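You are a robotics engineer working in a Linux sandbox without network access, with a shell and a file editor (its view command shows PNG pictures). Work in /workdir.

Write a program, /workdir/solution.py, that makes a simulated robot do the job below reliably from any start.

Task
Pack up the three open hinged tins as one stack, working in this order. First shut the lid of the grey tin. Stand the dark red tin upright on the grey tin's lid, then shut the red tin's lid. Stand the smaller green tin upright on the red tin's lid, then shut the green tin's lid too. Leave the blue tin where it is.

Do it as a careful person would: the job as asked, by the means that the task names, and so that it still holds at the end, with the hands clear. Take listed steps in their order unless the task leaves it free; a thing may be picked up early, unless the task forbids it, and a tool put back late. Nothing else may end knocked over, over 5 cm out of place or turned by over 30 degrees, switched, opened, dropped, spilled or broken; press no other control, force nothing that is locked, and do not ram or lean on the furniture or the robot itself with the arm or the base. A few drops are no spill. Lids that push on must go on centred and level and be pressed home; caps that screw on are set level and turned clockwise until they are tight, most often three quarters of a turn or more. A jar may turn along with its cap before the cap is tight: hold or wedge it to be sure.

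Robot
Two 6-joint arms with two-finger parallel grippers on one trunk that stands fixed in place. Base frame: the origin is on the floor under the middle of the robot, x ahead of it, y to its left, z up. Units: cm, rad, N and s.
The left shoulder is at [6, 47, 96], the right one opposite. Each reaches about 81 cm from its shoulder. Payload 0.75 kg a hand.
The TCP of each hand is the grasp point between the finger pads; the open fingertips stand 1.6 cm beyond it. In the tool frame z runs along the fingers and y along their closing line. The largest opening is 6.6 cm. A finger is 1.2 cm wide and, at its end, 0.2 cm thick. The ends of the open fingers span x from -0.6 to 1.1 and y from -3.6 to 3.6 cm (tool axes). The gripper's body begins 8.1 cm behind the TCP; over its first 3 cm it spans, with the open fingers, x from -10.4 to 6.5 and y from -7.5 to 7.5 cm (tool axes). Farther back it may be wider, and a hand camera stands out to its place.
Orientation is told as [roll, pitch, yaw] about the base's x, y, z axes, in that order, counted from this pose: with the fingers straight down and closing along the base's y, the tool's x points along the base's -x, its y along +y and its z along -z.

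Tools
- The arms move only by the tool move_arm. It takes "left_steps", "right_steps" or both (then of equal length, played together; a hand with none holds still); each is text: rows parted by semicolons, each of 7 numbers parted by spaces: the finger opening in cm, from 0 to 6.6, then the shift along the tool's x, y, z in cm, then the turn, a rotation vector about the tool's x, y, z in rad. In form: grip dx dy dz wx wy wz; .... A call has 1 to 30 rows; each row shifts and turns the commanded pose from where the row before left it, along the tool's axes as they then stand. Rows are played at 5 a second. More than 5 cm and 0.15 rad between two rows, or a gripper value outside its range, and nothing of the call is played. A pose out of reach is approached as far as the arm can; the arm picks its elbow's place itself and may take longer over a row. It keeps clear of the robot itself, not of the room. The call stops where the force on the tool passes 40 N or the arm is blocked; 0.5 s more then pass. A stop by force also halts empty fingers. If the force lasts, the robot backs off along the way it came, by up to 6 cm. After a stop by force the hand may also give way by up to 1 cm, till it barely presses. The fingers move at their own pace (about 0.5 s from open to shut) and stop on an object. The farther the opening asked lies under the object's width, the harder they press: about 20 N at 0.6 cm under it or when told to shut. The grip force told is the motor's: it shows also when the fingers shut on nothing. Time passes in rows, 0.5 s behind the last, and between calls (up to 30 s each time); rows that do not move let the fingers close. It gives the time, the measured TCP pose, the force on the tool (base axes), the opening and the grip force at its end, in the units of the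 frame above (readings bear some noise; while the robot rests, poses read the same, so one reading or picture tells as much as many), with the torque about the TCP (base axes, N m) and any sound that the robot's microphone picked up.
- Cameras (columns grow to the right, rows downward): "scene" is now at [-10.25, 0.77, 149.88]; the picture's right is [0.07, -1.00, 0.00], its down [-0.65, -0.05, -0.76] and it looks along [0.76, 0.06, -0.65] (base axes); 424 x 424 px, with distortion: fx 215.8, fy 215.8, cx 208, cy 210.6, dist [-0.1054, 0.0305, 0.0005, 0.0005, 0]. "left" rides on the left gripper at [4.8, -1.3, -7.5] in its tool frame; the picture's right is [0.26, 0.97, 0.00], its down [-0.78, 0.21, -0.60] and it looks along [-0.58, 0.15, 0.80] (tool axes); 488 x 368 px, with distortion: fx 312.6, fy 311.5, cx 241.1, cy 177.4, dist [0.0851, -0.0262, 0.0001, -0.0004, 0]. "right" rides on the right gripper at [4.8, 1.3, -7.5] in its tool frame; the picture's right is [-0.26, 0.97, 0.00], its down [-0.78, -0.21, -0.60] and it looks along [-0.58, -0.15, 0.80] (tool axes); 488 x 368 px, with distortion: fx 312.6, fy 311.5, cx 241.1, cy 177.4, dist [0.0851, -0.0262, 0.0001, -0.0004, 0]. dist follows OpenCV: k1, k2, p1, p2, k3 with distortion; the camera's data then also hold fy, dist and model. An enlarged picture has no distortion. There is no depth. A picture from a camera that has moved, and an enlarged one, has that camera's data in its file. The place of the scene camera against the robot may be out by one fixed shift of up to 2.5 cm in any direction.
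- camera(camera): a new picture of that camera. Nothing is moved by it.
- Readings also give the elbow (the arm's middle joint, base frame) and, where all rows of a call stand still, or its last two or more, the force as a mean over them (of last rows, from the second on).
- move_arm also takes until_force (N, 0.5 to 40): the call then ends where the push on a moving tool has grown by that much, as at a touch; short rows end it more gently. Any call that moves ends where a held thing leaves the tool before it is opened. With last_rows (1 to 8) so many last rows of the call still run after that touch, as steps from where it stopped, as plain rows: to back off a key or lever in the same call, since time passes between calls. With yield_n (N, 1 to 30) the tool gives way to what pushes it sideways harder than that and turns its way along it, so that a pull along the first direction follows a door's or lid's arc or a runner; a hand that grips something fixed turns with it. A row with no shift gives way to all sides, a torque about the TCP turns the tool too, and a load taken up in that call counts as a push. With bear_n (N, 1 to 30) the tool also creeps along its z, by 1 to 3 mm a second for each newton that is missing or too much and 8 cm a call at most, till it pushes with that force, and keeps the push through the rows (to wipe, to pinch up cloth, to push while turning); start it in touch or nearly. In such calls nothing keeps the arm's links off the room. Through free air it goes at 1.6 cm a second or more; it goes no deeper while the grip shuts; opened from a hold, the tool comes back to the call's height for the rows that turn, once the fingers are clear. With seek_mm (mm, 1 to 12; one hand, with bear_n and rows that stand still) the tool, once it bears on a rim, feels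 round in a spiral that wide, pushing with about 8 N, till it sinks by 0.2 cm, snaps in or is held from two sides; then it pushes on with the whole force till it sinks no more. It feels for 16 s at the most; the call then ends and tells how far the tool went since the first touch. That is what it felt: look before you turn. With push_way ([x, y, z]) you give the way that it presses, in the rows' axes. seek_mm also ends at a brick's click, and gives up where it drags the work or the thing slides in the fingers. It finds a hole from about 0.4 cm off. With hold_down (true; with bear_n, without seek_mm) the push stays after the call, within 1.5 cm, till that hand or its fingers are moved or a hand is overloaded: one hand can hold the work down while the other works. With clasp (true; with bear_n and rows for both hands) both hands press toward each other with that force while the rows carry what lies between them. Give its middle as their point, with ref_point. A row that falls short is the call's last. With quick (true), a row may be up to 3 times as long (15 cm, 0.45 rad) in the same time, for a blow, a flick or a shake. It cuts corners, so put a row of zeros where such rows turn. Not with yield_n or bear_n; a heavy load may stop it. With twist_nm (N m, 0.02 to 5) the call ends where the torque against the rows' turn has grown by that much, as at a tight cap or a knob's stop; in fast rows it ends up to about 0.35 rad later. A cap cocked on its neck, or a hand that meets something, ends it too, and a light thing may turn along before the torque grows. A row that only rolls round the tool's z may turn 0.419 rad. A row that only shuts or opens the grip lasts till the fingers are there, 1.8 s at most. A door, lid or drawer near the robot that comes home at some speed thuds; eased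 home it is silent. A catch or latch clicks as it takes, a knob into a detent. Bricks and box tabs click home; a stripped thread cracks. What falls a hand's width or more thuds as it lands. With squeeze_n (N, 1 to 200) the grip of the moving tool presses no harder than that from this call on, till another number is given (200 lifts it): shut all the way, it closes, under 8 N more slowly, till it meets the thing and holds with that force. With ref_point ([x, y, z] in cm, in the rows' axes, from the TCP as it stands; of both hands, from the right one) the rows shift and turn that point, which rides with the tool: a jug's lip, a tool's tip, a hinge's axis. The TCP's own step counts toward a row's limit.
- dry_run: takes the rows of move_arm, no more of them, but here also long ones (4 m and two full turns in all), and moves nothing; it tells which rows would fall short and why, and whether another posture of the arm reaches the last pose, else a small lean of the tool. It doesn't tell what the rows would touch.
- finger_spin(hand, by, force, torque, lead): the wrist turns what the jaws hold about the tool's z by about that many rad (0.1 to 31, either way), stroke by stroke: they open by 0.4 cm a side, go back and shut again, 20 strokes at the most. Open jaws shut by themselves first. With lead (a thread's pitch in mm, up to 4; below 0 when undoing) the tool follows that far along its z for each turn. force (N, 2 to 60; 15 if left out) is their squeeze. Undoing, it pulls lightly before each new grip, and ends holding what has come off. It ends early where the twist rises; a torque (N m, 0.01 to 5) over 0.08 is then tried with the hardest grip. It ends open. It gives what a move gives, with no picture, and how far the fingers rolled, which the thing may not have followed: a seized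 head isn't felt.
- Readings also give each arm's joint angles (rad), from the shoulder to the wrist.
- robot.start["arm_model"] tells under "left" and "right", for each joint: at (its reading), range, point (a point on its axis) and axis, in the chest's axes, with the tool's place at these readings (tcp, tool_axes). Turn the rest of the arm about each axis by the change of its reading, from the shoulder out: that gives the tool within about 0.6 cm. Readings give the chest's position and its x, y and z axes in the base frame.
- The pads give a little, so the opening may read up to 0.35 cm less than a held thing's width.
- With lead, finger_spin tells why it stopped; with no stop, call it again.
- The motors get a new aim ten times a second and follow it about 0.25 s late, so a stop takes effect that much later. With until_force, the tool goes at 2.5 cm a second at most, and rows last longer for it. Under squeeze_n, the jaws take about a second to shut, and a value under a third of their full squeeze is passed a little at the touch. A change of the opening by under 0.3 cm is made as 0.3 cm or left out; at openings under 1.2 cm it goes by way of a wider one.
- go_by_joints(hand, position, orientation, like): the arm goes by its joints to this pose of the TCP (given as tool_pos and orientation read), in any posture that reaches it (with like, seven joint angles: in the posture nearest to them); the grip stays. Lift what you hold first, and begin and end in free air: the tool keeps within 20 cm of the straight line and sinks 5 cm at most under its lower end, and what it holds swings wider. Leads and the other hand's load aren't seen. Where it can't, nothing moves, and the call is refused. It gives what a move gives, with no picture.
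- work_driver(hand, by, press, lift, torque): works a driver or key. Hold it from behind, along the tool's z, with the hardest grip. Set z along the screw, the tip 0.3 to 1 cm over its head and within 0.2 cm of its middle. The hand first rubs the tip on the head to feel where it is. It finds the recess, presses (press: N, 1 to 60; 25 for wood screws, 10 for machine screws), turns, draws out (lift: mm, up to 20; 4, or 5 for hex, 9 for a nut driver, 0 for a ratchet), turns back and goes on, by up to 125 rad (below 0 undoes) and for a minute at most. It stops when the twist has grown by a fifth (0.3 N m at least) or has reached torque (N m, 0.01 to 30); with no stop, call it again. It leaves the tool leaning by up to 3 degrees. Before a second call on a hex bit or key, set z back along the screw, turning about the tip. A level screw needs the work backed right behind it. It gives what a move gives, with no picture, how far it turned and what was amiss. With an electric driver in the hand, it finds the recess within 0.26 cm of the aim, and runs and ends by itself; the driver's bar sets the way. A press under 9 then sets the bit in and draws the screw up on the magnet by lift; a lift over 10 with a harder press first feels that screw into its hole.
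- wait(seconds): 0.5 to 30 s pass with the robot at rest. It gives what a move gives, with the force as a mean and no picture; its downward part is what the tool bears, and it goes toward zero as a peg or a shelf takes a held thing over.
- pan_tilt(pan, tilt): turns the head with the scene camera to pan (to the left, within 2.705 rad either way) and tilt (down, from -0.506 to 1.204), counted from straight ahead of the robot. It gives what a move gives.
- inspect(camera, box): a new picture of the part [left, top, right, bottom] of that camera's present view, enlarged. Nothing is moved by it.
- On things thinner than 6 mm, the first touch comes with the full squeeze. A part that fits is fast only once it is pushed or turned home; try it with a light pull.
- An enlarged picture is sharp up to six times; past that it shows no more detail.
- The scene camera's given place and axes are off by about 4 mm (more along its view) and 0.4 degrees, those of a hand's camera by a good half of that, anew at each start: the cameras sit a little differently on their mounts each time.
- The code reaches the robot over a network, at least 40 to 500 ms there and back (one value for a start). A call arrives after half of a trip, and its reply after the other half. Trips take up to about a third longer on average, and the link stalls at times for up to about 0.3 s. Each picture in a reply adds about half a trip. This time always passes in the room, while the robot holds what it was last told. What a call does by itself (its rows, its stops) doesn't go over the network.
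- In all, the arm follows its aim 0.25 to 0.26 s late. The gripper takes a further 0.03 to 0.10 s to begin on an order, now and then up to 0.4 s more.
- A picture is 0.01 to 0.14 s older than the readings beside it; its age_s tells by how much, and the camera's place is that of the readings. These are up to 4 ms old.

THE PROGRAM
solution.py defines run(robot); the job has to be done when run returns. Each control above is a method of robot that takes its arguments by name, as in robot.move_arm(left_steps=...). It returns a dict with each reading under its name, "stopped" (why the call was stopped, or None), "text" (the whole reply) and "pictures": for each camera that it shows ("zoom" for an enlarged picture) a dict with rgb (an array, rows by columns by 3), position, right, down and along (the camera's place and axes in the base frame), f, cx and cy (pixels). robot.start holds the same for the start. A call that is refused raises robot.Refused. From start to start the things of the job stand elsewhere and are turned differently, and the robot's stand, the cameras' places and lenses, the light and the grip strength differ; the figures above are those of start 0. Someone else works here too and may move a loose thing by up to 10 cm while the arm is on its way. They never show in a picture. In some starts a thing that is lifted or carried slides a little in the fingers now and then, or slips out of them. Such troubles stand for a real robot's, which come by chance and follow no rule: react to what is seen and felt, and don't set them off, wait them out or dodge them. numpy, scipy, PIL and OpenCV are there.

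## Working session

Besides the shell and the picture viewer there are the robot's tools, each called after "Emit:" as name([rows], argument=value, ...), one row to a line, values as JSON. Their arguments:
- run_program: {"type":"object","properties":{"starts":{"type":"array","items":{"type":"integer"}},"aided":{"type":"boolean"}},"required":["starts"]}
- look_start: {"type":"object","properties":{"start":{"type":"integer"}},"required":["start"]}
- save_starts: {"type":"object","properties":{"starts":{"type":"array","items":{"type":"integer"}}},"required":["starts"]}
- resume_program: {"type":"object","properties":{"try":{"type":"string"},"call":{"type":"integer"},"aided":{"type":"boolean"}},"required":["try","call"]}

Start 0 reads:
time_s: 0.0
left_tool_pos: [30.02, 47.0, 115.84]
left_orientation: [0.002, 0.004, 0.002]
left_force: [0.2, 0.2, 0.6]
left_wrist_torque: [-0.02, -0.07, 0.01]
left_gripper_width: 6.6
left_gripper_force: 0.1
left_joint angles: [0.002, -0.339, 0.0, 1.585, -0.002, 1.899, 0.002]
left_elbow: [1.59, 47.0, 126.3]
right_tool_pos: [30.06, -46.97, 115.83]
right_orientation: [0.002, 0.005, -0.004]
right_force: [0.2, 0.3, 0.3]
right_wrist_torque: [0.02, 0.03, -0.03]
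right_gripper_width: 6.6
right_gripper_force: 0.0
right_joint angles: [-0.002, -0.337, 0.0, 1.585, 0.002, 1.901, 0.002]
right_elbow: [1.71, -47.01, 126.32]
chest position: [0.01, 0.01, 96.0]
chest axes: [[1.0, 0.0, 0.0], [0.0, 1.0, 0.0], [0.0, 0.0, 1.0]]
head pan, tilt: [0.073, 0.703]
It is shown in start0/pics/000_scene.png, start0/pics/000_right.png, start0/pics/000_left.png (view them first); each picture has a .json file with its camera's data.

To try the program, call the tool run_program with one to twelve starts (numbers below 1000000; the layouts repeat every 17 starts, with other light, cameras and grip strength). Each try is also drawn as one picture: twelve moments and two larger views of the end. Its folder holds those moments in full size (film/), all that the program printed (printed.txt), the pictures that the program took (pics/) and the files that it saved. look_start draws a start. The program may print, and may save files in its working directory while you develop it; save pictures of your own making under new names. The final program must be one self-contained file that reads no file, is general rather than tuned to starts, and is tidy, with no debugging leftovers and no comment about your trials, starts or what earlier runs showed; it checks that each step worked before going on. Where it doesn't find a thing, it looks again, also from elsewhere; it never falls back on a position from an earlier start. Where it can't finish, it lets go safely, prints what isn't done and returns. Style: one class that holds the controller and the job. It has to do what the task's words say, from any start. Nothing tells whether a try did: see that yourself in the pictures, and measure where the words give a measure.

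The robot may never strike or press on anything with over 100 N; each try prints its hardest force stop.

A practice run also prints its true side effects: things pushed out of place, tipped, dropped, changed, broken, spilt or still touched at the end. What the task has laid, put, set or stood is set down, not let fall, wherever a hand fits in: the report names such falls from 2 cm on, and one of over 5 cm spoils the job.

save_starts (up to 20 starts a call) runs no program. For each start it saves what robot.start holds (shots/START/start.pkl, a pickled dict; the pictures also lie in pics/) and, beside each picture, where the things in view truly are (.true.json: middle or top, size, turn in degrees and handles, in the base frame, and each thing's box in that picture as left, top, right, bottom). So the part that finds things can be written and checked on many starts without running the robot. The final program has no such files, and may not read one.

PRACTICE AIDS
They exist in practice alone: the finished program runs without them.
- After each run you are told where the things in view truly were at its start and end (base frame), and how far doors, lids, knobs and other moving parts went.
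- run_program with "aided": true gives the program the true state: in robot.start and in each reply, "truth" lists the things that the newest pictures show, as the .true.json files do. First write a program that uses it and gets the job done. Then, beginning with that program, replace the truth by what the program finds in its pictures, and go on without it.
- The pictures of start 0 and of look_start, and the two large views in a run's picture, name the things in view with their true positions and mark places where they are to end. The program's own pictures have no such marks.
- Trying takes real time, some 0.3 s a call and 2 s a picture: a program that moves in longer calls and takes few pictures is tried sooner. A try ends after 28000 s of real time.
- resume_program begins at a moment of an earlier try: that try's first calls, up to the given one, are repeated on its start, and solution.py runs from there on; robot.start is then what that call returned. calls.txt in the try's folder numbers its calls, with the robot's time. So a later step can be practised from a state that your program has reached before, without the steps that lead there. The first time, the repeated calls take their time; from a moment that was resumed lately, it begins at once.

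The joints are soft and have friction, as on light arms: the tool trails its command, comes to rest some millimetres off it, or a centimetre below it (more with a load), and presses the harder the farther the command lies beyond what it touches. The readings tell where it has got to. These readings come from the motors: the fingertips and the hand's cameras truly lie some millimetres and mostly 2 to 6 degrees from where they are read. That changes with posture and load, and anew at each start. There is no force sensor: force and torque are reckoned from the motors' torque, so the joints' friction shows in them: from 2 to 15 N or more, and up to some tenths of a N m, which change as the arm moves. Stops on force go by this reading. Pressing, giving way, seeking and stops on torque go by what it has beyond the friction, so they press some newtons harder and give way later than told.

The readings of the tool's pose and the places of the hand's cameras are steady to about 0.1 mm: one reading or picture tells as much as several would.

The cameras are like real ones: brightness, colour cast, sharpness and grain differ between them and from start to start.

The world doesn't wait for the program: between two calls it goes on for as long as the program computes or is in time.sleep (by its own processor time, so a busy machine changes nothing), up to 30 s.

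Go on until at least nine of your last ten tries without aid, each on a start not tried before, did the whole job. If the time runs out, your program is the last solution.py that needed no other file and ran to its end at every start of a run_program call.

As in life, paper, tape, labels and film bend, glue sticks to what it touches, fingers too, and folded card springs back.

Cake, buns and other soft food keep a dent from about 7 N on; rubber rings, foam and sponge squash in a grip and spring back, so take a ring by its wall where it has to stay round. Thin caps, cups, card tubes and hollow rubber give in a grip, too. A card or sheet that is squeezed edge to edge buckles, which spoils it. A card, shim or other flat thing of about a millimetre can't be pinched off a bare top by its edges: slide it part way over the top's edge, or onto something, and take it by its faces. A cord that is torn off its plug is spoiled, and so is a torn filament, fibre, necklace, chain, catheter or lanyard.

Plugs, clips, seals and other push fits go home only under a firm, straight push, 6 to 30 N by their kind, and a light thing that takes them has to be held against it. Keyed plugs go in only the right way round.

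```bash
cd /workdir; ls -laR . | head -50; cat start0/pics/*.json; nproc; free -g; python3 -c "import cv2, scipy, numpy, sys; print(cv2.__version__, scipy.__version__, numpy.__version__, sys.version)"
```

```text
.:
total 16
drwxr-xr-x  4 agent agent 4096 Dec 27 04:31 .
drwxr-xr-x 22 root  root  4096 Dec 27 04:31 ..
drwxr-xr-x  2 agent agent 4096 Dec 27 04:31 pics
drwxr-xr-x  3 agent agent 4096 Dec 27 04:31 start0

./pics:
total 8
drwxr-xr-x 2 agent agent 4096 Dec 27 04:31 .
drwxr-xr-x 4 agent agent 4096 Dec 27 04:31 ..

./start0:
total 12
drwxr-xr-x 3 agent agent 4096 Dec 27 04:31 .
drwxr-xr-x 4 agent agent 4096 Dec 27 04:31 ..
drwxr-xr-x 2 agent agent 4096 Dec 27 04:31 pics

./start0/pics:
total 892
drwxr-xr-x 2 agent agent   4096 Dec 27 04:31 .
drwxr-xr-x 3 agent agent   4096 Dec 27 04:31 ..
-rw-r--r-- 1 agent agent    274 Jan  1  1970 000_left.json
-rw-r--r-- 1 agent agent 303299 Jan  1  1970 000_left.png
-rw-r--r-- 1 agent agent    276 Jan  1  1970 000_right.json
-rw-r--r-- 1 agent agent 280636 Jan  1  1970 000_right.png
-rw-r--r-- 1 agent agent    273 Jan  1  1970 000_scene.json
-rw-r--r-- 1 agent agent 301494 Jan  1  1970 000_scene.png
{"position": [25.18, 45.65, 123.27], "right": [-0.2584, 0.966, 0.0021], "down": [0.7767, 0.2066, 0.5951], "along": [0.5745, 0.1554, -0.8037], "f": 312.6, "cx": 241.1, "cy": 177.4, "fy": 311.5, "dist": [0.0851, -0.0262, 0.0001, -0.0004, 0], "model": "radial", "age_s": 0.023}{"position": [25.3, -45.6, 123.53], "right": [0.2588, 0.9659, -0.0002], "down": [0.7783, -0.2084, 0.5923], "along": [0.5721, -0.1535, -0.8057], "f": 312.6, "cx": 241.1, "cy": 177.4, "fy": 311.5, "dist": [0.0851, -0.0262, 0.0001, -0.0004, 0], "model": "radial", "age_s": 0.028}{"position": [-10.25, 0.77, 149.88], "right": [0.0733, -0.9973, 0.0], "down": [-0.6456, -0.0475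, -0.7622], "along": [0.7601, 0.0559, -0.6474], "f": 215.8, "cx": 208.0, "cy": 210.6, "fy": 215.8, "dist": [-0.1054, 0.0305, 0.0005, 0.0005, 0], "model": "radial", "age_s": 0.04}2
               total        used        free      shared  buff/cache   available
Mem:               3           0           3           0           0           3
Swap:              0           0           0
4.12.0 1.16.1 2.3.5 3.13.15 (main, Aug  5 2026, 12:25:43) [GCC 15.3.0]
```

View /workdir/start0/pics/000_scene.png

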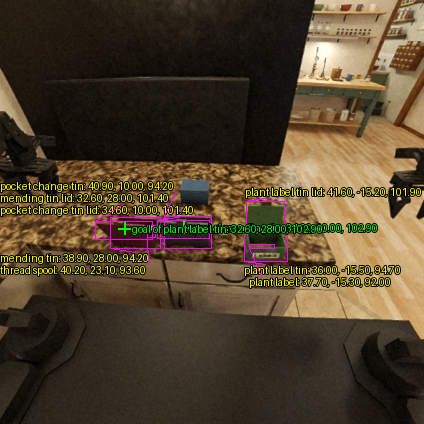

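View /workdir/start0/pics/000_left.png

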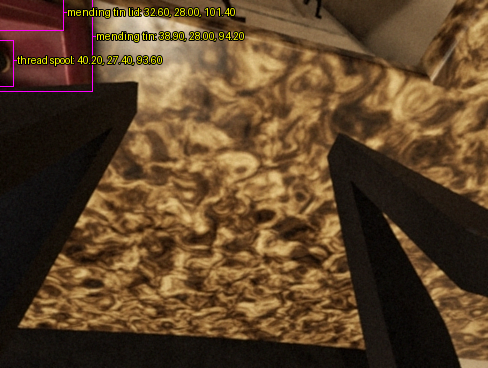

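View /workdir/start0/pics/000_right.png

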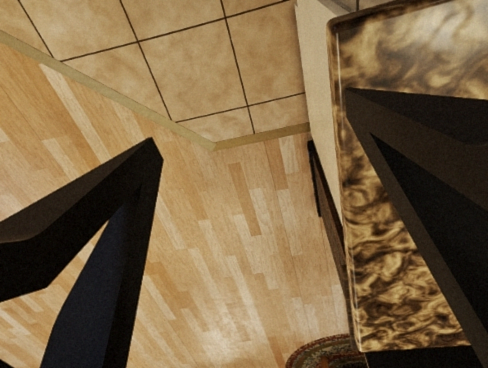

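Emit:
save_starts(starts=[0,1,2,3,4,5,6,7,8,9,10,11,12,13,14,15,16])

```text
shots/0: start.pkl, pics/000_scene.true.json, pics/000_right.true.json, pics/000_left.true.json
shots/1: start.pkl, pics/000_scene.true.json, pics/000_right.true.json, pics/000_left.true.json
shots/2: start.pkl, pics/000_scene.true.json, pics/000_right.true.json, pics/000_left.true.json
shots/3: start.pkl, pics/000_scene.true.json, pics/000_right.true.json, pics/000_left.true.json
shots/4: start.pkl, pics/000_scene.true.json, pics/000_right.true.json, pics/000_left.true.json
shots/5: start.pkl, pics/000_scene.true.json, pics/000_right.true.json, pics/000_left.true.json
shots/6: start.pkl, pics/000_scene.true.json, pics/000_right.true.json, pics/000_left.true.json
shots/7: start.pkl, pics/000_scene.true.json, pics/000_right.true.json, pics/000_left.true.json
shots/8: start.pkl, pics/000_scene.true.json, pics/000_right.true.json, pics/000_left.true.json
shots/9: start.pkl, pics/000_scene.true.json, pics/000_right.true.json, pics/000_left.true.json
shots/10: start.pkl, pics/000_scene.true.json, pics/000_right.true.json, pics/000_left.true.json
shots/11: start.pkl, pics/000_scene.true.json, pics/000_right.true.json, pics/000_left.true.json
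shots/12: start.pkl, pics/000_scene.true.json, pics/000_right.true.json, pics/000_left.true.json
shots/13: start.pkl, pics/000_scene.true.json, pics/000_right.true.json, pics/000_left.true.json
shots/14: start.pkl, pics/000_scene.true.json, pics/000_right.true.json, pics/000_left.true.json
shots/15: start.pkl, pics/000_scene.true.json, pics/000_right.true.json, pics/000_left.true.json
shots/16: start.pkl, pics/000_scene.true.json, pics/000_right.true.json, pics/000_left.true.json
```

```bash
cd /workdir; ls shots/0 shots/0/pics; cat shots/0/pics/000_scene.true.json; echo; python3 -c "
import pickle
d=pickle.load(open('shots/0/start.pkl','rb'))
for k,v in d.items():
    if k=='pictures':
        for c,p in v.items(): print(c,{a:(b if a!='rgb' else b.shape) for a,b in p.items()})
    else: print(k,repr(v))
"
```

```text
shots/0:
pics
start.pkl

shots/0/pics:
000_left.json
000_left.png
000_left.true.json
000_right.json
000_right.png
000_right.true.json
000_scene.json
000_scene.png
000_scene.true.json
{"time_s": 0.0, "things": [{"name": "pocket change tin lid", "centre": [34.6, 10.0, 101.4], "handles": [[33.0, 10.0, 106.3]], "moves": "turns", "axis": [0.0, -1.0, 0.0], "pivot": [36.4, 10.0, 97.0], "now": 108.0, "shut_open": [0.0, 108.0], "box": [157, 220, 209, 238]}, {"name": "mending tin", "centre": [38.9, 28.0, 94.2], "size": [15.0, 9.0, 5.5], "yaw": 90.0, "tilt": 0, "foot_top_z": [91.4, 96.9], "box": [110, 217, 160, 248]}, {"name": "mending tin lid", "centre": [32.6, 28.0, 101.4], "handles": [[31.0, 28.0, 106.3]], "moves": "turns", "axis": [0.0, -1.0, 0.0], "pivot": [34.4, 28.0, 97.0], "now": 108.0, "shut_open": [0.0, 108.0], "box": [95, 221, 152, 239]}, {"name": "plant label tin", "centre": [36.0, -15.5, 94.7], "size": [11.5, 8.0, 6.5], "yaw": -87.0, "tilt": 0, "foot_top_z":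 [91.4, 97.9], "box": [244, 228, 287, 261]}, {"name": "plant label tin lid", "centre": [41.6, -15.2, 101.9], "handles": [[43.1, -15.2, 106.4]], "moves": "turns", "axis": [-0.05, 1.0, 0.0], "pivot": [40.0, -15.3, 98.0], "now": 108.0, "shut_open": [0.0, 108.0], "box": [246, 201, 284, 229]}, {"name": "thread spool", "centre": [40.2, 27.4, 93.6], "size": [2.8, 2.8, 3.6], "yaw": 83.0, "tilt": 0, "foot_top_z": [91.8, 95.4]}, {"name": "thread spool", "centre": [40.2, 23.1, 93.6], "size": [2.8, 2.8, 3.6], "yaw": 97.0, "tilt": 0, "foot_top_z": [91.8, 95.4], "box": [147, 225, 155, 237]}, {"name": "plant label", "centre": [37.7, -15.3, 92.0], "size": [9.0, 1.6, 0.3], "yaw": -87.0, "tilt": 0, "foot_top_z": [91.8, 92.1], "box": [249, 244, 274, 248]}, {"name": "pocket change tin", "centre": [40.9, 10.0, 94.2], "size": [15.0, 9.0, 5.5], "yaw": 90.0, "tilt": 0, "foot_top_z": [91.4, 96.9], "box": [164, 216, 211, 248]}]}
stopped None
text 'time_s: 0.0\nleft_tool_pos: [30.02, 47.0, 115.84]\nleft_orientation: [0.002, 0.004, 0.002]\nleft_force: [0.2, 0.2, 0.6]\nleft_wrist_torque: [-0.02, -0.07, 0.01]\nleft_gripper_width: 6.6\nleft_gripper_force: 0.1\nleft_joint angles: [0.002, -0.339, 0.0, 1.585, -0.002, 1.899, 0.002]\nleft_elbow: [1.59, 47.0, 126.3]\nright_tool_pos: [30.06, -46.97, 115.83]\nright_orientation: [0.002, 0.005, -0.004]\nright_force: [0.2, 0.3, 0.3]\nright_wrist_torque: [0.02, 0.03, -0.03]\nright_gripper_width: 6.6\nright_gripper_force: 0.0\nright_joint angles: [-0.002, -0.337, 0.0, 1.585, 0.002, 1.901, 0.002]\nright_elbow: [1.71, -47.01, 126.32]\nchest position: [0.01, 0.01, 96.0]\nchest axes: [[1.0, 0.0, 0.0], [0.0, 1.0, 0.0], [0.0, 0.0, 1.0]]\nhead pan, tilt: [0.073, 0.703]'
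time_s 0.0
left_tool_pos [30.02, 47.0, 115.84]
left_orientation [0.002, 0.004, 0.002]
left_force [0.2, 0.2, 0.6]
left_wrist_torque [-0.02, -0.07, 0.01]
left_gripper_width 6.6
left_gripper_force 0.1
left_joint angles [0.002, -0.339, 0.0, 1.585, -0.002, 1.899, 0.002]
left_elbow [1.59, 47.0, 126.3]
right_tool_pos [30.06, -46.97, 115.83]
right_orientation [0.002, 0.005, -0.004]
right_force [0.2, 0.3, 0.3]
right_wrist_torque [0.02, 0.03, -0.03]
right_gripper_width 6.6
right_gripper_force 0.0
right_joint angles [-0.002, -0.337, 0.0, 1.585, 0.002, 1.901, 0.002]
right_elbow [1.71, -47.01, 126.32]
chest position [0.01, 0.01, 96.0]
chest axes [[1.0, 0.0, 0.0], [0.0, 1.0, 0.0], [0.0, 0.0, 1.0]]
head pan, tilt [0.073, 0.703]
scene {'position': array([-10.25,   0.77, 149.88]), 'right': array([ 0.0733, -0.9973,  0.    ]), 'down': array([-0.6456, -0.0475, -0.7622]), 'along': array([ 0.7601,  0.0559, -0.6474]), 'f': 215.8, 'cx': 208.0, 'cy': 210.6, 'fy': 215.8, 'dist': array([-0.1054,  0.0305,  0.0005,  0.0005,  0.    ]), 'model': 'radial', 'age_s': 0.04, 'rgb': (424, 424, 3)}
right {'position': array([ 25.3 , -45.6 , 123.53]), 'right': array([ 2.588e-01,  9.659e-01, -2.000e-04]), 'down': array([ 0.7783, -0.2084,  0.5923]), 'along': array([ 0.5721, -0.1535, -0.8057]), 'f': 312.6, 'cx': 241.1, 'cy': 177.4, 'fy': 311.5, 'dist': array([ 0.0851, -0.0262,  0.0001, -0.0004,  0.    ]), 'model': 'radial', 'age_s': 0.028, 'rgb': (368, 488, 3)}
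left {'position': array([ 25.18,  45.65, 123.27]), 'right': array([-0.2584,  0.966 ,  0.0021]), 'down': array([0.7767, 0.2066, 0.5951]), 'along': array([ 0.5745,  0.1554, -0.8037]), 'f': 312.6, 'cx': 241.1, 'cy': 177.4, 'fy': 311.5, 'dist': array([ 0.0851, -0.0262,  0.0001, -0.0004,  0.    ]), 'model': 'radial', 'age_s': 0.023, 'rgb': (368, 488, 3)}
arm_model {'left': {'at': [0.00209, -0.33877, 0.0, 1.58528, -0.00227, 1.89892, 0.00244], 'range': [[-3.05433, 3.05433], [-1.81514, 1.22173], [0.0, 0.0], [0.03491, 3.10669], [-3.05433, 3.05433], [-1.8326, 2.19911], [-3.05433, 3.05433]], 'point': [[6.0, 47.0, -4.81], [6.0, 47.0, 0.0], [6.0, 47.0, 0.0], [1.65, 47.01, 30.27], [20.6, 46.97, 36.65], [30.08, 46.95, 39.83], [30.04, 46.97, 29.36]], 'axis': [[0.0, 0.0, -1.0], [0.0022, 1.0, 0.0], [0.0, 0.0, 0.0], [0.0022, 1.0, 0.0], [-0.9479, 0.0021, -0.3187], [0.0014, 1.0, 0.0022], [0.0039, -0.0022, 1.0]], 'slides': [False, False, False, False, False, False, False], 'tcp': [30.01, 46.99, 19.86], 'tool_axes': [[-1.0, -0.0018, 0.0031], [-0.0018, 1.0, 0.0022], [-0.0031, 0.0022, -1.0]]}, 'right': {'at': [-0.00105, -0.33632, 0.0, 1.58424, 0.00209, 1.89997, 0.00244], 'range': [[-3.05433, 3.05433], [-1.81514, 1.22173], [0.0, 0.0], [0.03491, 3.10669], [-3.05433, 3.05433], [-1.8326, 2.19911], [-3.05433, 3.05433]], 'point': [[6.0, -47.0, -4.8], [6.0, -47.0, 0.0], [6.0, -47.0, 0.0], [1.72, -47.0, 30.28], [20.69, -47.02, 36.63], [30.17, -47.03, 39.8], [30.11, -47.01, 29.33]], 'axis': [[0.0, 0.0, 1.0], [0.0011, 1.0, 0.0], [0.0, 0.0, 0.0], [0.0011, 1.0, 0.0], [0.9483, -0.0011, 0.3173], [0.0005, 1.0, 0.0019], [-0.0063, 0.0019, -1.0]], 'slides': [False, False, False, False, False, False, False], 'tcp': [30.05, -46.99, 19.83], 'tool_axes': [[-1.0, 0.0038, 0.0056], [0.0038, 1.0, 0.0019], [-0.0056, 0.0019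, -1.0]]}}
```

```bash
cd /workdir; cat > tools_show.py <<'E'
import json,pickle,numpy as np
for s in range(17):
    d=pickle.load(open(f'shots/{s}/start.pkl','rb'))
    print('==',s,d['left_tool_pos'],d['right_tool_pos'],d['chest position'],d['head pan, tilt'],d['pictures']['scene']['position'],d['pictures']['scene']['f'])
    t=json.load(open(f'shots/{s}/pics/000_scene.true.json'))
    for th in sorted(t['things'],key=lambda t:t['name']):
        if 'pivot' in th: print('    ',th['name'],'piv',th['pivot'],'ax',th['axis'],'h',th['handles'],th['now'],th['shut_open'])
        else: print('  ',th['name'],th['centre'],th['size'],th['yaw'],th['foot_top_z'])
E
python3 tools_show.py
python3 -c "
import pickle,numpy as np,cv2
ims=[pickle.load(open(f'shots/{s}/start.pkl','rb'))['pictures']['scene']['rgb'] for s in range(17)]
print([i.shape for i in ims])
ims.append(ims[0]*0)
for k in range(2):
  m=np.vstack([np.hstack(ims[k*9+r*3:k*9+r*3+3]) for r in range(3)])
  cv2.imwrite(f'pics/all{k}.png',m[...,::-1])
"
```

```text
== 0 [30.02, 47.0, 115.84] [30.06, -46.97, 115.83] [0.01, 0.01, 96.0] [0.073, 0.703] [-10.25   0.77 149.88] 215.8
   mending tin [38.9, 28.0, 94.2] [15.0, 9.0, 5.5] 90.0 [91.4, 96.9]
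     mending tin lid piv [34.4, 28.0, 97.0] ax [0.0, -1.0, 0.0] h [[31.0, 28.0, 106.3]] 108.0 [0.0, 108.0]
   plant label [37.7, -15.3, 92.0] [9.0, 1.6, 0.3] -87.0 [91.8, 92.1]
   plant label tin [36.0, -15.5, 94.7] [11.5, 8.0, 6.5] -87.0 [91.4, 97.9]
     plant label tin lid piv [40.0, -15.3, 98.0] ax [-0.05, 1.0, 0.0] h [[43.1, -15.2, 106.4]] 108.0 [0.0, 108.0]
   pocket change tin [40.9, 10.0, 94.2] [15.0, 9.0, 5.5] 90.0 [91.4, 96.9]
     pocket change tin lid piv [36.4, 10.0, 97.0] ax [0.0, -1.0, 0.0] h [[33.0, 10.0, 106.3]] 108.0 [0.0, 108.0]
   thread spool [40.2, 27.4, 93.6] [2.8, 2.8, 3.6] 83.0 [91.8, 95.4]
   thread spool [40.2, 23.1, 93.6] [2.8, 2.8, 3.6] 97.0 [91.8, 95.4]
== 1 [30.9, 28.26, 121.91] [30.08, -47.01, 115.84] [-0.0, -0.01, 96.0] [0.297, 0.895] [-11.88   2.7  148.  ] 183.6
   mending tin [51.0, 30.0, 94.2] [15.0, 9.0, 5.5] 90.0 [91.4, 96.9]
     mending tin lid piv [46.5, 30.0, 97.0] ax [0.0, -1.0, 0.0] h [[43.1, 30.0, 106.3]] 108.0 [0.0, 108.0]
   plant label tin [50.8, -8.7, 94.7] [11.5, 8.0, 6.5] 34.0 [91.4, 97.9]
     plant label tin lid piv [48.5, -5.4, 98.0] ax [-0.83, -0.56, 0.0] h [[46.8, -2.8, 106.4]] 108.0 [0.0, 108.0]
   pocket change tin [53.0, 12.0, 94.2] [15.0, 9.0, 5.5] 90.0 [91.4, 96.9]
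     pocket change tin lid piv [48.5, 12.0, 97.0] ax [0.0, -1.0, 0.0] h [[45.1, 12.0, 106.3]] 108.0 [0.0, 108.0]
   thread spool [52.3, 29.4, 93.6] [2.8, 2.8, 3.6] 83.0 [91.8, 95.4]
   thread spool [52.3, 25.1, 93.6] [2.8, 2.8, 3.6] 97.0 [91.8, 95.4]
== 2 [29.14, 20.22, 121.76] [30.06, -46.99, 115.82] [-0.01, -0.01, 96.01] [0.18, 0.744] [-10.61   1.83 149.49] 199.2
   brass token [35.7, 8.2, 92.0] [2.6, 2.6, 0.3] 86.0 [91.8, 92.1]
   brass token [35.6, 4.1, 92.0] [2.6, 2.6, 0.3] 93.0 [91.8, 92.1]
   brass token [35.4, 0.4, 92.0] [2.6, 2.6, 0.3] 90.0 [91.8, 92.1]
   flower bulb tin [55.8, 5.0, 94.7] [11.5, 8.0, 6.5] 90.0 [91.4, 97.9]
     flower bulb tin lid piv [51.8, 5.0, 98.0] ax [0.0, -1.0, 0.0] h [[60.7, 5.0, 98.4]] -0.0 [0.0, 108.0]
   mending tin [31.8, 23.0, 94.2] [15.0, 9.0, 5.5] 90.0 [91.4, 96.9]
     mending tin lid piv [27.3, 23.0, 97.0] ax [0.0, -1.0, 0.0] h [[23.9, 23.0, 106.3]] 108.0 [0.0, 108.0]
   plant label [38.9, -17.5, 92.0] [9.0, 1.6, 0.3] -14.0 [91.8, 92.1]
   plant label [39.4, -15.6, 92.0] [9.0, 1.6, 0.3] -13.0 [91.8, 92.1]
   plant label [39.9, -13.6, 92.0] [9.0, 1.6, 0.3] -14.0 [91.8, 92.1]
   plant label tin [39.6, -15.3, 94.7] [11.5, 8.0, 6.5] -14.0 [91.4, 97.9]
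     plant label tin lid piv [40.5, -11.4, 98.0] ax [-0.97, 0.24, 0.0] h [[41.3, -8.4, 106.4]] 108.0 [0.0, 108.0]
   pocket change tin [33.8, 5.0, 94.2] [15.0, 9.0, 5.5] 90.0 [91.4, 96.9]
     pocket change tin lid piv [29.3, 5.0, 97.0] ax [0.0, -1.0, 0.0] h [[25.9, 5.0, 106.3]] 108.0 [0.0, 108.0]
   thread spool [33.1, 18.1, 93.6] [2.8, 2.8, 3.6] 97.0 [91.8, 95.4]
   thread spool [33.1, 22.4, 93.6] [2.8, 2.8, 3.6] 83.0 [91.8, 95.4]
== 3 [28.53, 21.07, 121.83] [30.06, -47.05, 115.83] [0.02, 0.0, 96.01] [0.175, 0.831] [-11.17   1.68 148.6 ] 199.8
   brass token [49.9, 13.2, 92.0] [2.6, 2.6, 0.3] 86.0 [91.8, 92.1]
   brass token [49.8, 9.1, 92.0] [2.6, 2.6, 0.3] 93.0 [91.8, 92.1]
   mending tin [46.0, 28.0, 94.2] [15.0, 9.0, 5.5] 90.0 [91.4, 96.9]
     mending tin lid piv [41.5, 28.0, 97.0] ax [0.0, -1.0, 0.0] h [[38.1, 28.0, 106.3]] 108.0 [0.0, 108.0]
   plant label tin [49.5, -10.8, 94.7] [11.5, 8.0, 6.5] 14.0 [91.4, 97.9]
     plant label tin lid piv [48.5, -6.9, 98.0] ax [-0.97, -0.24, 0.0] h [[47.8, -3.9, 106.4]] 108.0 [0.0, 108.0]
   pocket change tin [48.0, 10.0, 94.2] [15.0, 9.0, 5.5] 90.0 [91.4, 96.9]
     pocket change tin lid piv [43.5, 10.0, 97.0] ax [0.0, -1.0, 0.0] h [[40.1, 10.0, 106.3]] 108.0 [0.0, 108.0]
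   thread spool [47.3, 23.1, 93.6] [2.8, 2.8, 3.6] 97.0 [91.8, 95.4]
   thread spool [47.3, 27.4, 93.6] [2.8, 2.8, 3.6] 83.0 [91.8, 95.4]
== 4 [30.0, 46.99, 115.75] [30.04, -47.05, 115.87] [-0.01, -0.0, 96.02] [0.026, 0.75] [-10.5    0.26 149.4 ] 246.6
   mending tin [44.4, 23.0, 94.2] [15.0, 9.0, 5.5] 90.0 [91.4, 96.9]
     mending tin lid piv [39.9, 23.0, 97.0] ax [0.0, -1.0, 0.0] h [[36.5, 23.0, 106.3]] 108.0 [0.0, 108.0]
   plant label [52.1, -20.5, 92.0] [9.0, 1.6, 0.3] -172.0 [91.8, 92.1]
   plant label [51.8, -18.5, 92.0] [9.0, 1.6, 0.3] -172.0 [91.8, 92.1]
   plant label tin [51.7, -18.8, 94.7] [11.5, 8.0, 6.5] -172.0 [91.4, 97.9]
     plant label tin lid piv [52.2, -22.8, 98.0] ax [0.99, 0.13, 0.0] h [[52.6, -25.8, 106.4]] 108.0 [0.0, 108.0]
     pocket change tin lid piv [41.9, 5.0, 97.0] ax [0.0, -1.0, 0.0] h [[38.5, 5.0, 106.3]] 108.0 [0.0, 108.0]
   thread spool [45.7, 18.1, 93.6] [2.8, 2.8, 3.6] 97.0 [91.8, 95.4]
== 5 [30.03, 47.03, 115.78] [30.05, -47.04, 115.86] [-0.02, 0.02, 96.0] [0.166, 0.805] [-10.97   1.63 148.85] 204.9
   mending tin [36.4, 23.0, 94.2] [15.0, 9.0, 5.5] 90.0 [91.4, 96.9]
     mending tin lid piv [31.9, 23.0, 97.0] ax [0.0, -1.0, 0.0] h [[28.5, 23.0, 106.3]] 108.0 [0.0, 108.0]
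[(424, 424, 3), (424, 424, 3), (424, 424, 3), (424, 424, 3), (424, 424, 3), (424, 424, 3), (424, 424, 3), (424, 424, 3), (424, 424, 3), (424, 424, 3), (424, 424, 3), (424, 424, 3), (424, 424, 3), (424, 424, 3), (424, 424, 3), (424, 424, 3), (424, 424, 3)]Traceback (most recent call last):
  File "/workdir/tools_show.py", line 8, in <module>
    else: print('  ',th['name'],th['centre'],th['size'],th['yaw'],th['foot_top_z'])
                                             ~~^^^^^^^^
KeyError: 'size'
```

```bash
cd /workdir; cat > tools_show.py <<'E'
import json,pickle,numpy as np
for s in range(17):
    d=pickle.load(open(f'shots/{s}/start.pkl','rb'))
    print('==',s,d['left_tool_pos'],d['left_orientation'],d['right_tool_pos'],d['head pan, tilt'],d['pictures']['scene']['f'])
    t=json.load(open(f'shots/{s}/pics/000_scene.true.json'))
    for th in sorted(t['things'],key=lambda t:t['name']):
        if 'pivot' in th:
            if s>3: print('    ',th['name'][:7],'piv',th['pivot'],th['now'])
        elif 'size' not in th: print('  ??',th)
        elif 'tin' in th['name'] and s>3: print('  ',th['name'][:7],th['centre'],th['size'],th['yaw'])
E
python3 tools_show.py
```

```text
== 0 [30.02, 47.0, 115.84] [0.002, 0.004, 0.002] [30.06, -46.97, 115.83] [0.073, 0.703] 215.8
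== 1 [30.9, 28.26, 121.91] [0.005, 0.007, 0.0] [30.08, -47.01, 115.84] [0.297, 0.895] 183.6
== 2 [29.14, 20.22, 121.76] [0.007, 0.005, 0.0] [30.06, -46.99, 115.82] [0.18, 0.744] 199.2
== 3 [28.53, 21.07, 121.83] [0.009, 0.007, 0.0] [30.06, -47.05, 115.83] [0.175, 0.831] 199.8
== 4 [30.0, 46.99, 115.75] [0.0, 0.009, 0.003] [30.04, -47.05, 115.87] [0.026, 0.75] 246.6
   mending [44.4, 23.0, 94.2] [15.0, 9.0, 5.5] 90.0
     mending piv [39.9, 23.0, 97.0] 108.0
   plant l [51.7, -18.8, 94.7] [11.5, 8.0, 6.5] -172.0
     plant l piv [52.2, -22.8, 98.0] 108.0
     pocket  piv [41.9, 5.0, 97.0] 108.0
== 5 [30.03, 47.03, 115.78] [-0.002, 0.007, -0.002] [30.05, -47.04, 115.86] [0.166, 0.805] 204.9
   mending [36.4, 23.0, 94.2] [15.0, 9.0, 5.5] 90.0
     mending piv [31.9, 23.0, 97.0] 108.0
  ?? {'name': 'pan cabinet drawer', 'centre': [48.5, 39.0, 77.0], 'handles': [[26.7, 39.0, 78.8]], 'moves': 'slides', 'axis': [-1.0, 0.0, 0.0], 'now': 0.0, 'shut_open': [0.0, 39.2], 'box': [75, 231, 195, 267]}
   plant l [40.3, -14.2, 94.7] [11.5, 8.0, 6.5] -10.0
     plant l piv [41.0, -10.3, 98.0] 108.0
     pocket  piv [33.9, 5.0, 97.0] 108.0
== 6 [30.07, 47.03, 115.78] [-0.002, 0.007, -0.002] [30.04, -47.04, 115.86] [0.073, 0.714] 227.7
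   mending [47.2, 28.0, 94.2] [15.0, 9.0, 5.5] 90.0
     mending piv [42.7, 28.0, 97.0] 108.0
   plant l [54.7, -18.3, 94.7] [11.5, 8.0, 6.5] 113.0
     plant l piv [51.0, -19.8, 98.0] 108.0
     pocket  piv [44.7, 10.0, 97.0] 108.0
== 7 [26.58, 23.57, 121.89] [0.008, 0.007, 0.0] [30.05, -47.05, 115.85] [0.188, 0.833] 245.2
   mending [51.0, 35.2, 94.2] [15.0, 9.0, 5.5] 90.0
     mending piv [46.5, 35.2, 97.0] 108.0
   plant l [37.0, -0.3, 94.7] [11.5, 8.0, 6.5] 174.0
     plant l piv [36.6, -4.3, 98.0] 108.0
   pocket  [53.0, 17.2, 94.2] [15.0, 9.0, 5.5] 90.0
     pocket  piv [48.5, 17.2, 97.0] 108.0
== 8 [27.04, 22.95, 121.9] [0.009, 0.005, 0.0] [30.06, -46.98, 115.79] [0.307, 0.567] 197.0
   mending [51.0, 33.0, 94.2] [15.0, 9.0, 5.5] 90.0
     mending piv [46.5, 33.0, 97.0] 108.0
   plant l [50.3, -5.0, 94.7] [11.5, 8.0, 6.5] 19.0
     plant l piv [49.0, -1.2, 98.0] 108.0
   pocket  [53.0, 15.0, 94.2] [15.0, 9.0, 5.5] 90.0
     pocket  piv [48.5, 15.0, 97.0] 108.0
== 9 [29.99, 47.05, 115.81] [0.0, 0.005, 0.0] [27.41, -22.51, 121.87] [-0.117, 0.681] 189.6
   mending [51.0, 7.6, 94.2] [15.0, 9.0, 5.5] 90.0
     mending piv [46.5, 7.6, 97.0] 108.0
  ?? {'name': 'pan cabinet drawer', 'centre': [48.5, 39.0, 77.0], 'handles': [[26.7, 39.0, 78.8]], 'moves': 'slides', 'axis': [-1.0, 0.0, 0.0], 'now': 0.0, 'shut_open': [0.0, 39.2], 'box': [26, 273, 159, 309]}
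   plant l [44.3, -34.2, 94.7] [11.5, 8.0, 6.5] 48.0
     plant l piv [41.4, -31.5, 98.0] 108.0
   pocket  [53.0, -10.4, 94.2] [15.0, 9.0, 5.5] 90.0
     pocket  piv [48.5, -10.4, 97.0] 108.0
== 10 [30.04, 47.0, 115.85] [0.002, 0.005, 0.0] [30.07, -47.0, 115.84] [0.168, 0.862] 194.8
   mending [32.8, 23.0, 94.2] [15.0, 9.0, 5.5] 90.0
     mending piv [28.3, 23.0, 97.0] 108.0
  ?? {'name': 'pan cabinet drawer', 'centre': [48.5, 39.0, 77.0], 'handles': [[26.7, 39.0, 78.8]], 'moves': 'slides', 'axis': [-1.0, 0.0, 0.0], 'now': 0.0, 'shut_open': [0.0, 39.2], 'box': [80, 216, 194, 250]}
   plant l [43.7, -21.3, 94.7] [11.5, 8.0, 6.5] 54.0
     plant l piv [40.5, -19.0, 98.0] 108.0
     pocket  piv [30.3, 5.0, 97.0] 108.0
== 11 [30.02, 47.04, 115.78] [0.0, 0.007, -0.002] [30.07, -47.0, 115.83] [0.012, 0.688] 225.7
   mending [47.6, 23.0, 94.2] [15.0, 9.0, 5.5] 90.0
     mending piv [43.1, 23.0, 97.0] 108.0
   plant l [45.9, -23.5, 94.7] [11.5, 8.0, 6.5] -69.0
     plant l piv [49.6, -22.1, 98.0] 108.0
     pocket  piv [45.1, 5.0, 97.0] 108.0
== 12 [29.16, 20.19, 121.76] [0.007, 0.005, -0.001] [30.06, -47.0, 115.86] [0.122, 0.723] 237.4
   mending [51.0, 30.1, 94.2] [15.0, 9.0, 5.5] 90.0
     mending piv [46.5, 30.1, 97.0] 108.0
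   plant l [37.8, -10.3, 94.7] [11.5, 8.0, 6.5] 83.0
     plant l piv [33.8, -9.8, 98.0] 108.0
   pocket  [53.0, 12.1, 94.2] [15.0, 9.0, 5.5] 90.0
     pocket  piv [48.5, 12.1, 97.0] 108.0
== 13 [29.49, 29.72, 121.98] [0.005, 0.004, -0.002] [30.04, -46.99, 115.84] [0.175, 0.761] 247.0
   mending [51.0, 33.6, 94.2] [15.0, 9.0, 5.5] 90.0
     mending piv [46.5, 33.6, 97.0] 108.0
   plant l [42.9, -8.8, 94.7] [11.5, 8.0, 6.5] 89.0
     plant l piv [38.9, -8.8, 98.0] 108.0
   pocket  [53.0, 15.6, 94.2] [15.0, 9.0, 5.5] 90.0
     pocket  piv [48.5, 15.6, 97.0] 108.0
== 14 [30.06, 46.99, 115.8] [0.002, 0.007, 0.002] [30.03, -46.95, 115.85] [0.082, 0.656] 231.1
   mending [51.0, 18.1, 94.2] [15.0, 9.0, 5.5] 90.0
     mending piv [46.5, 18.1, 97.0] 108.0
  ?? {'name': 'pan cabinet drawer', 'centre': [48.5, 49.0, 77.0], 'handles': [[26.7, 49.0, 78.8]], 'moves': 'slides', 'axis': [-1.0, 0.0, 0.0], 'now': 0.0, 'shut_open': [0.0, 39.2], 'box': [14, 276, 151, 310]}
   plant l [60.3, -21.8, 94.7] [11.5, 8.0, 6.5] 33.0
     plant l piv [58.1, -18.4, 98.0] 108.0
     pocket  piv [48.5, 0.1, 97.0] 108.0
== 15 [30.03, 46.97, 115.77] [0.001, 0.009, 0.002] [30.05, -47.05, 115.84] [0.04, 0.572] 200.2
   mending [44.7, 23.0, 94.2] [15.0, 9.0, 5.5] 90.0
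     mending piv [40.2, 23.0, 97.0] 108.0
  ?? {'name': 'pan cabinet drawer', 'centre': [48.5, 39.0, 77.0], 'handles': [[26.7, 39.0, 78.8]], 'moves': 'slides', 'axis': [-1.0, 0.0, 0.0], 'now': 0.0, 'shut_open': [0.0, 39.2], 'box': [48, 295, 177, 324]}
   plant l [45.5, -23.4, 94.7] [11.5, 8.0, 6.5] 92.0
     plant l piv [41.5, -23.5, 98.0] 108.0
     pocket  piv [42.2, 5.0, 97.0] 108.0
== 16 [29.17, 20.14, 121.8] [0.004, 0.005, 0.0] [30.0, -47.03, 115.83] [0.098, 0.661] 204.6
   mending [51.0, 28.0, 94.2] [15.0, 9.0, 5.5] 90.0
     mending piv [46.5, 28.0, 97.0] 108.0
   plant l [49.7, -9.4, 94.7] [11.5, 8.0, 6.5] 61.0
     plant l piv [46.2, -7.5, 98.0] 108.0
   pocket  [53.0, 10.0, 94.2] [15.0, 9.0, 5.5] 90.0
     pocket  piv [48.5, 10.0, 97.0] 108.0
```

View /workdir/pics/all0.png

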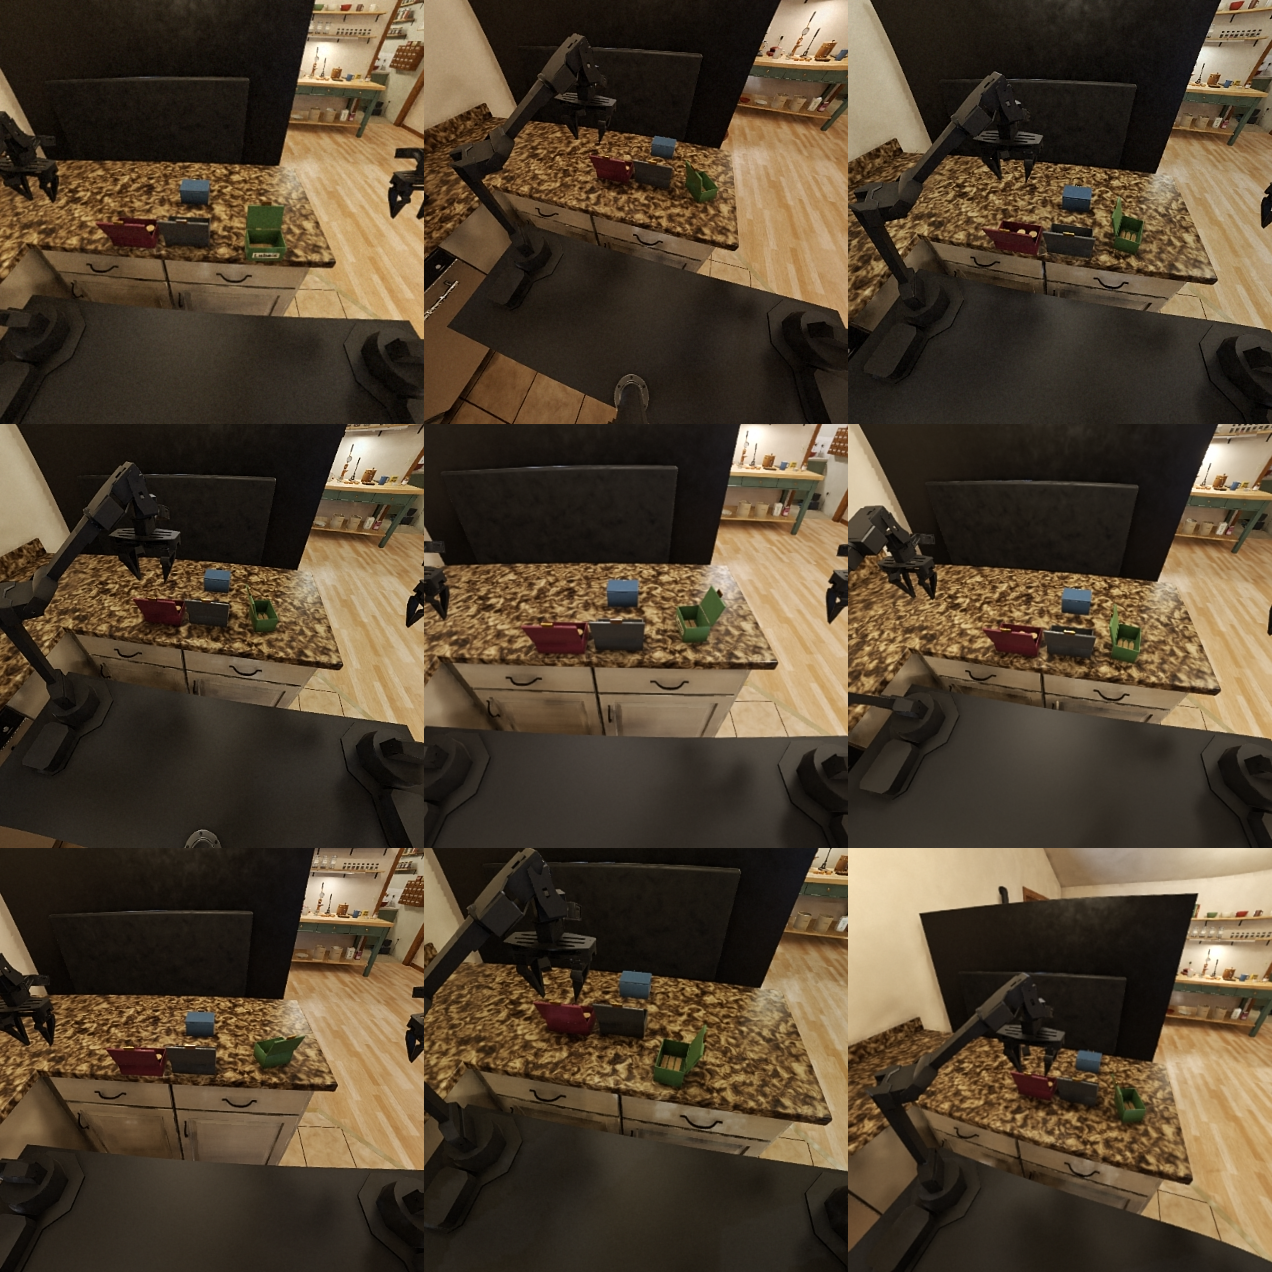

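View /workdir/pics/all1.png

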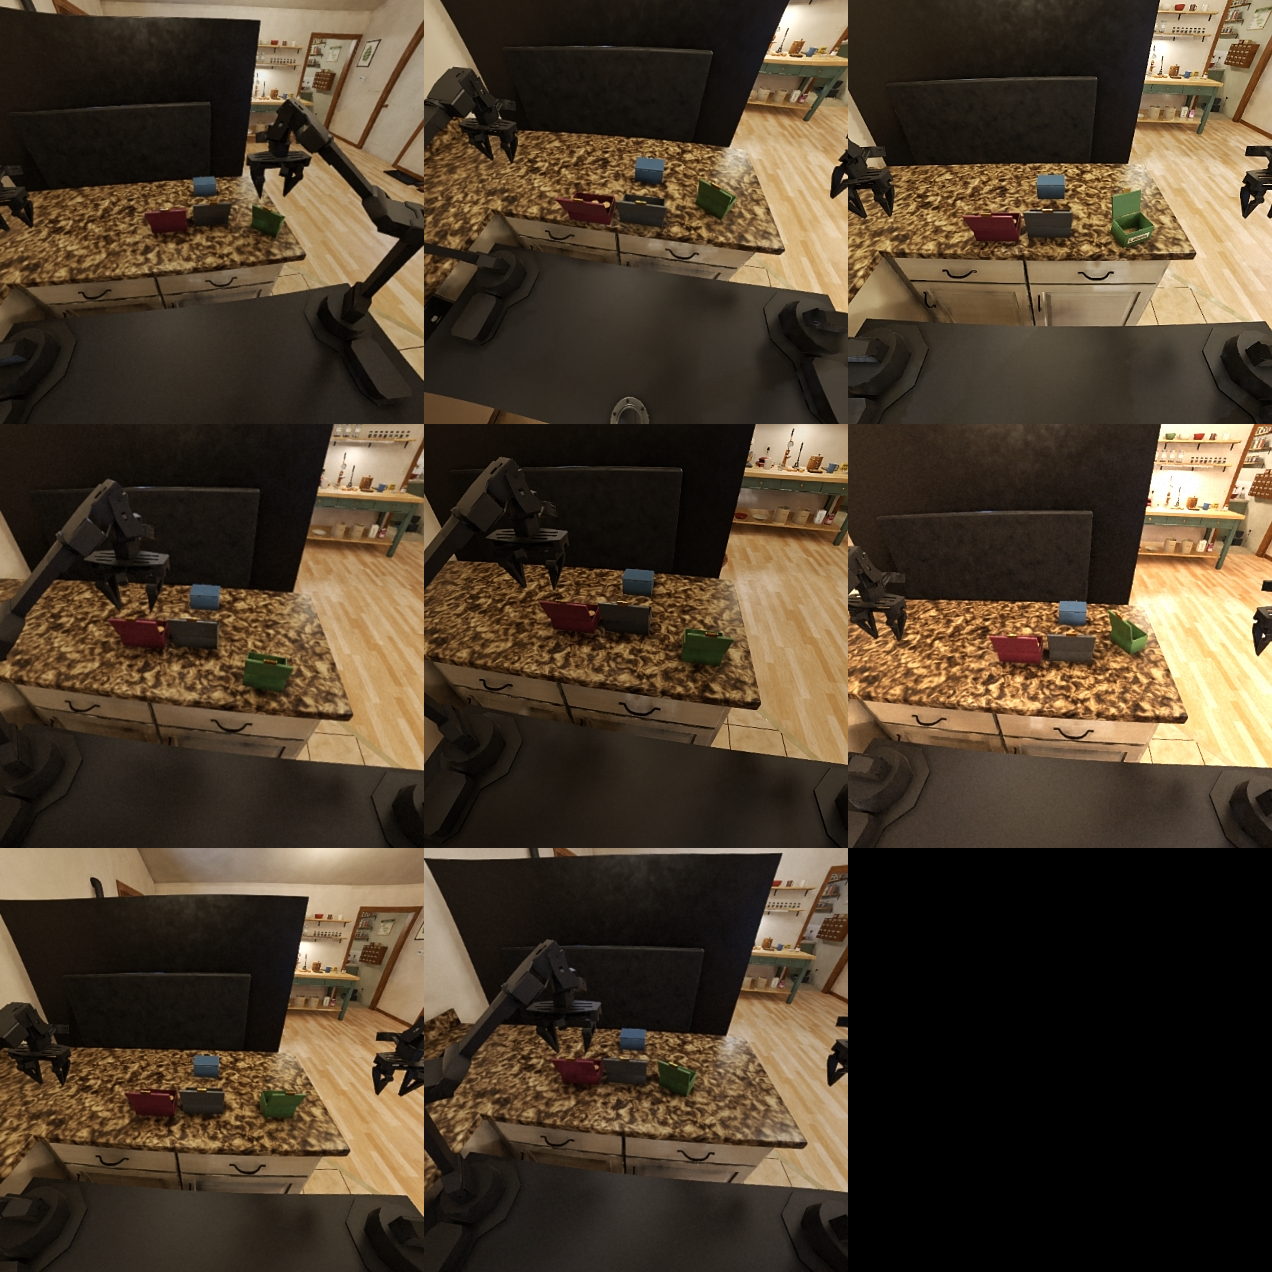

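```bash
cd /workdir; cat > solution.py <<'E'
import pickle, numpy as np
def run(robot):
    out=[]
    print(robot.start.keys())
    for box in ([90,190,170,260],[150,190,230,260],[225,190,305,270],[160,160,240,230],[0,90,110,220]):
        r=robot.inspect(camera="scene",box=box)
        print(r['text'], {k:(v if k!='rgb' else v.shape) for k,v in r['pictures']['zoom'].items()}, r.keys())
        print(r.get('truth'))
        out.append(r)
    for cam in ('left','right'):
        r=robot.inspect(camera=cam,box=[0,0,487,367])
        print({k:(v if k!='rgb' else v.shape) for k,v in r['pictures']['zoom'].items()})
    r=robot.move_arm(left_steps="6.6 0 0 -2 0 0 0; 6.6 0 0 -2 0 0 0")
    print(r['text'], r.keys(), r['pictures'].keys())
    print(dir(robot))
    r=robot.dry_run(left_steps="6.6 -20 -30 0 0 0 0; 6.6 -20 0 0 0 0 0; 6.6 -20 0 0 0 0 0")
    print(r)
E
```

```text
(no output)
```

Emit:
run_program(starts=[0], aided=true)

```text
start 0: the program ran to its end; ended at 5 s after 9 calls; force stops 0; side effects: none; picture: runs/002_start0/film.png
truly, at the start (base frame, cm): pocket change tin lid middle [34.6, 10.0, 101.4], turned to 108.0 degrees (shut 0.0, open 108.0); mending tin middle [38.9, 28.0, 94.2], turned 90.0 degrees; mending tin lid middle [32.6, 28.0, 101.4], turned to 108.0 degrees (shut 0.0, open 108.0); plant label tin middle [36.0, -15.5, 94.7], turned -87.0 degrees; plant label tin lid middle [41.6, -15.2, 101.9], turned to 108.0 degrees (shut 0.0, open 108.0); thread spool middle [40.2, 27.4, 93.6], turned 83.0 degrees; thread spool middle [40.2, 23.1, 93.6], turned 97.0 degrees; plant label middle [37.7, -15.3, 92.0], turned -87.0 degrees; pocket change tin middle [40.9, 10.0, 94.2], turned 90.0 degrees
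truly, at the end (base frame, cm): pocket change tin lid middle [34.6, 10.0, 101.4], turned to 108.0 degrees (shut 0.0, open 108.0); mending tin middle [38.9, 28.0, 94.2], turned 90.0 degrees; mending tin lid middle [32.6, 28.0, 101.4], turned to 108.0 degrees (shut 0.0, open 108.0); plant label tin middle [36.0, -15.5, 94.7], turned -87.0 degrees; plant label tin lid middle [41.6, -15.2, 101.9], turned to 108.0 degrees (shut 0.0, open 108.0); thread spool middle [40.2, 27.4, 93.6], turned 83.0 degrees; thread spool middle [40.2, 23.1, 93.6], turned 97.0 degrees; plant label middle [37.7, -15.3, 92.0], turned -87.0 degrees
truly, parts that move: pocket change tin lid turns from 0 (shut) to 108 (open) degrees: 108 at the start, 108 to 108 on the way, 108 at the end; mending tin lid turns from 0 (shut) to 108 (open) degrees: 108 at the start, 108 to 108 on the way, 108 at the end; plant label tin lid turns from 0 (shut) to 108 (open) degrees: 108 at the start, 108 to 108 on the way, 108 at the end
'left_joint angles', 'left_elbow', 'right_tool_pos', 'right_orientation', 'right_force', 'right_wrist_torque', 'right_gripper_width', 'right_gripper_force', 'right_joint angles', 'right_elbow', "left joints allow a turn about the tool's z of", 'chest position', 'chest axes', 'head pan, tilt', 'truth', 'pictures']) dict_keys([])
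['Refused', '__class__', '__delattr__', '__dict__', '__dir__', '__doc__', '__eq__', '__firstlineno__', '__format__', '__ge__', '__getattr__', '__getattribute__', '__getstate__', '__gt__', '__hash__', '__init__', '__init_subclass__', '__le__', '__lt__', '__module__', '__ne__', '__new__', '__reduce__', '__reduce_ex__', '__repr__', '__setattr__', '__sizeof__', '__static_attributes__', '__str__', '__subclasshook__', '__weakref__', '_answer', '_n', 'start']
{'stopped': None, 'text': 'left hand would fall short: row 1, 2, 3 (row 1: joint 5 at its end (1 is at the shoulder); short by 14.7 cm and 0.0 rad; no clear posture reaches the last pose from here)', 'left hand would fall short': 'row 1, 2, 3 (row 1: joint 5 at its end (1 is at the shoulder); short by 14.7 cm and 0.0 rad; no clear posture reaches the last pose from here)', 'truth': [{'name': 'pocket change tin lid', 'centre': [34.6, 10.0, 101.4], 'handles': [[33.0, 10.0, 106.3]], 'moves': 'turns', 'axis': [0.0, -1.0, 0.0], 'pivot': [36.4, 10.0, 97.0], 'now': 108.0, 'shut_open': [0.0, 108.0]}, {'name': 'mending tin', 'centre': [38.9, 28.0, 94.2], 'size': [15.0, 9.0, 5.5], 'yaw': 90.0, 'tilt': 0, 'foot_top_z': [91.4, 96.9]}, {'name': 'mending tin lid', 'centre': [32.6, 28.0, 101.4], 'handles': [[31.0, 28.0, 106.3]], 'moves': 'turns', 'axis': [0.0, -1.0, 0.0], 'pivot': [34.4, 28.0, 97.0], 'now': 108.0, 'shut_open': [0.0, 108.0]}, {'name': 'plant label tin', 'centre': [36.0, -15.5, 94.7], 'size': [11.5, 8.0, 6.5], 'yaw': -87.0, 'tilt': 0, 'foot_top_z': [91.4, 97.9]}, {'name': 'plant label tin lid', 'centre': [41.6, -15.2, 101.9], 'handles': [[43.1, -15.2, 106.4]], 'moves': 'turns', 'axis': [-0.05, 1.0, 0.0], 'pivot': [40.0, -15.3, 98.0], 'now': 108.0, 'shut_open': [0.0, 108.0]}, {'name': 'thread spool', 'centre': [40.2, 27.4,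 93.6], 'size': [2.8, 2.8, 3.6], 'yaw': 83.0, 'tilt': 0, 'foot_top_z': [91.8, 95.4]}, {'name': 'thread spool', 'centre': [40.2, 23.1, 93.6], 'size': [2.8, 2.8, 3.6], 'yaw': 97.0, 'tilt': 0, 'foot_top_z': [91.8, 95.4]}, {'name': 'plant label', 'centre': [37.7, -15.3, 92.0], 'size': [9.0, 1.6, 0.3], 'yaw': -87.0, 'tilt': 0, 'foot_top_z': [91.8, 92.1]}], 'pictures': {}}
```

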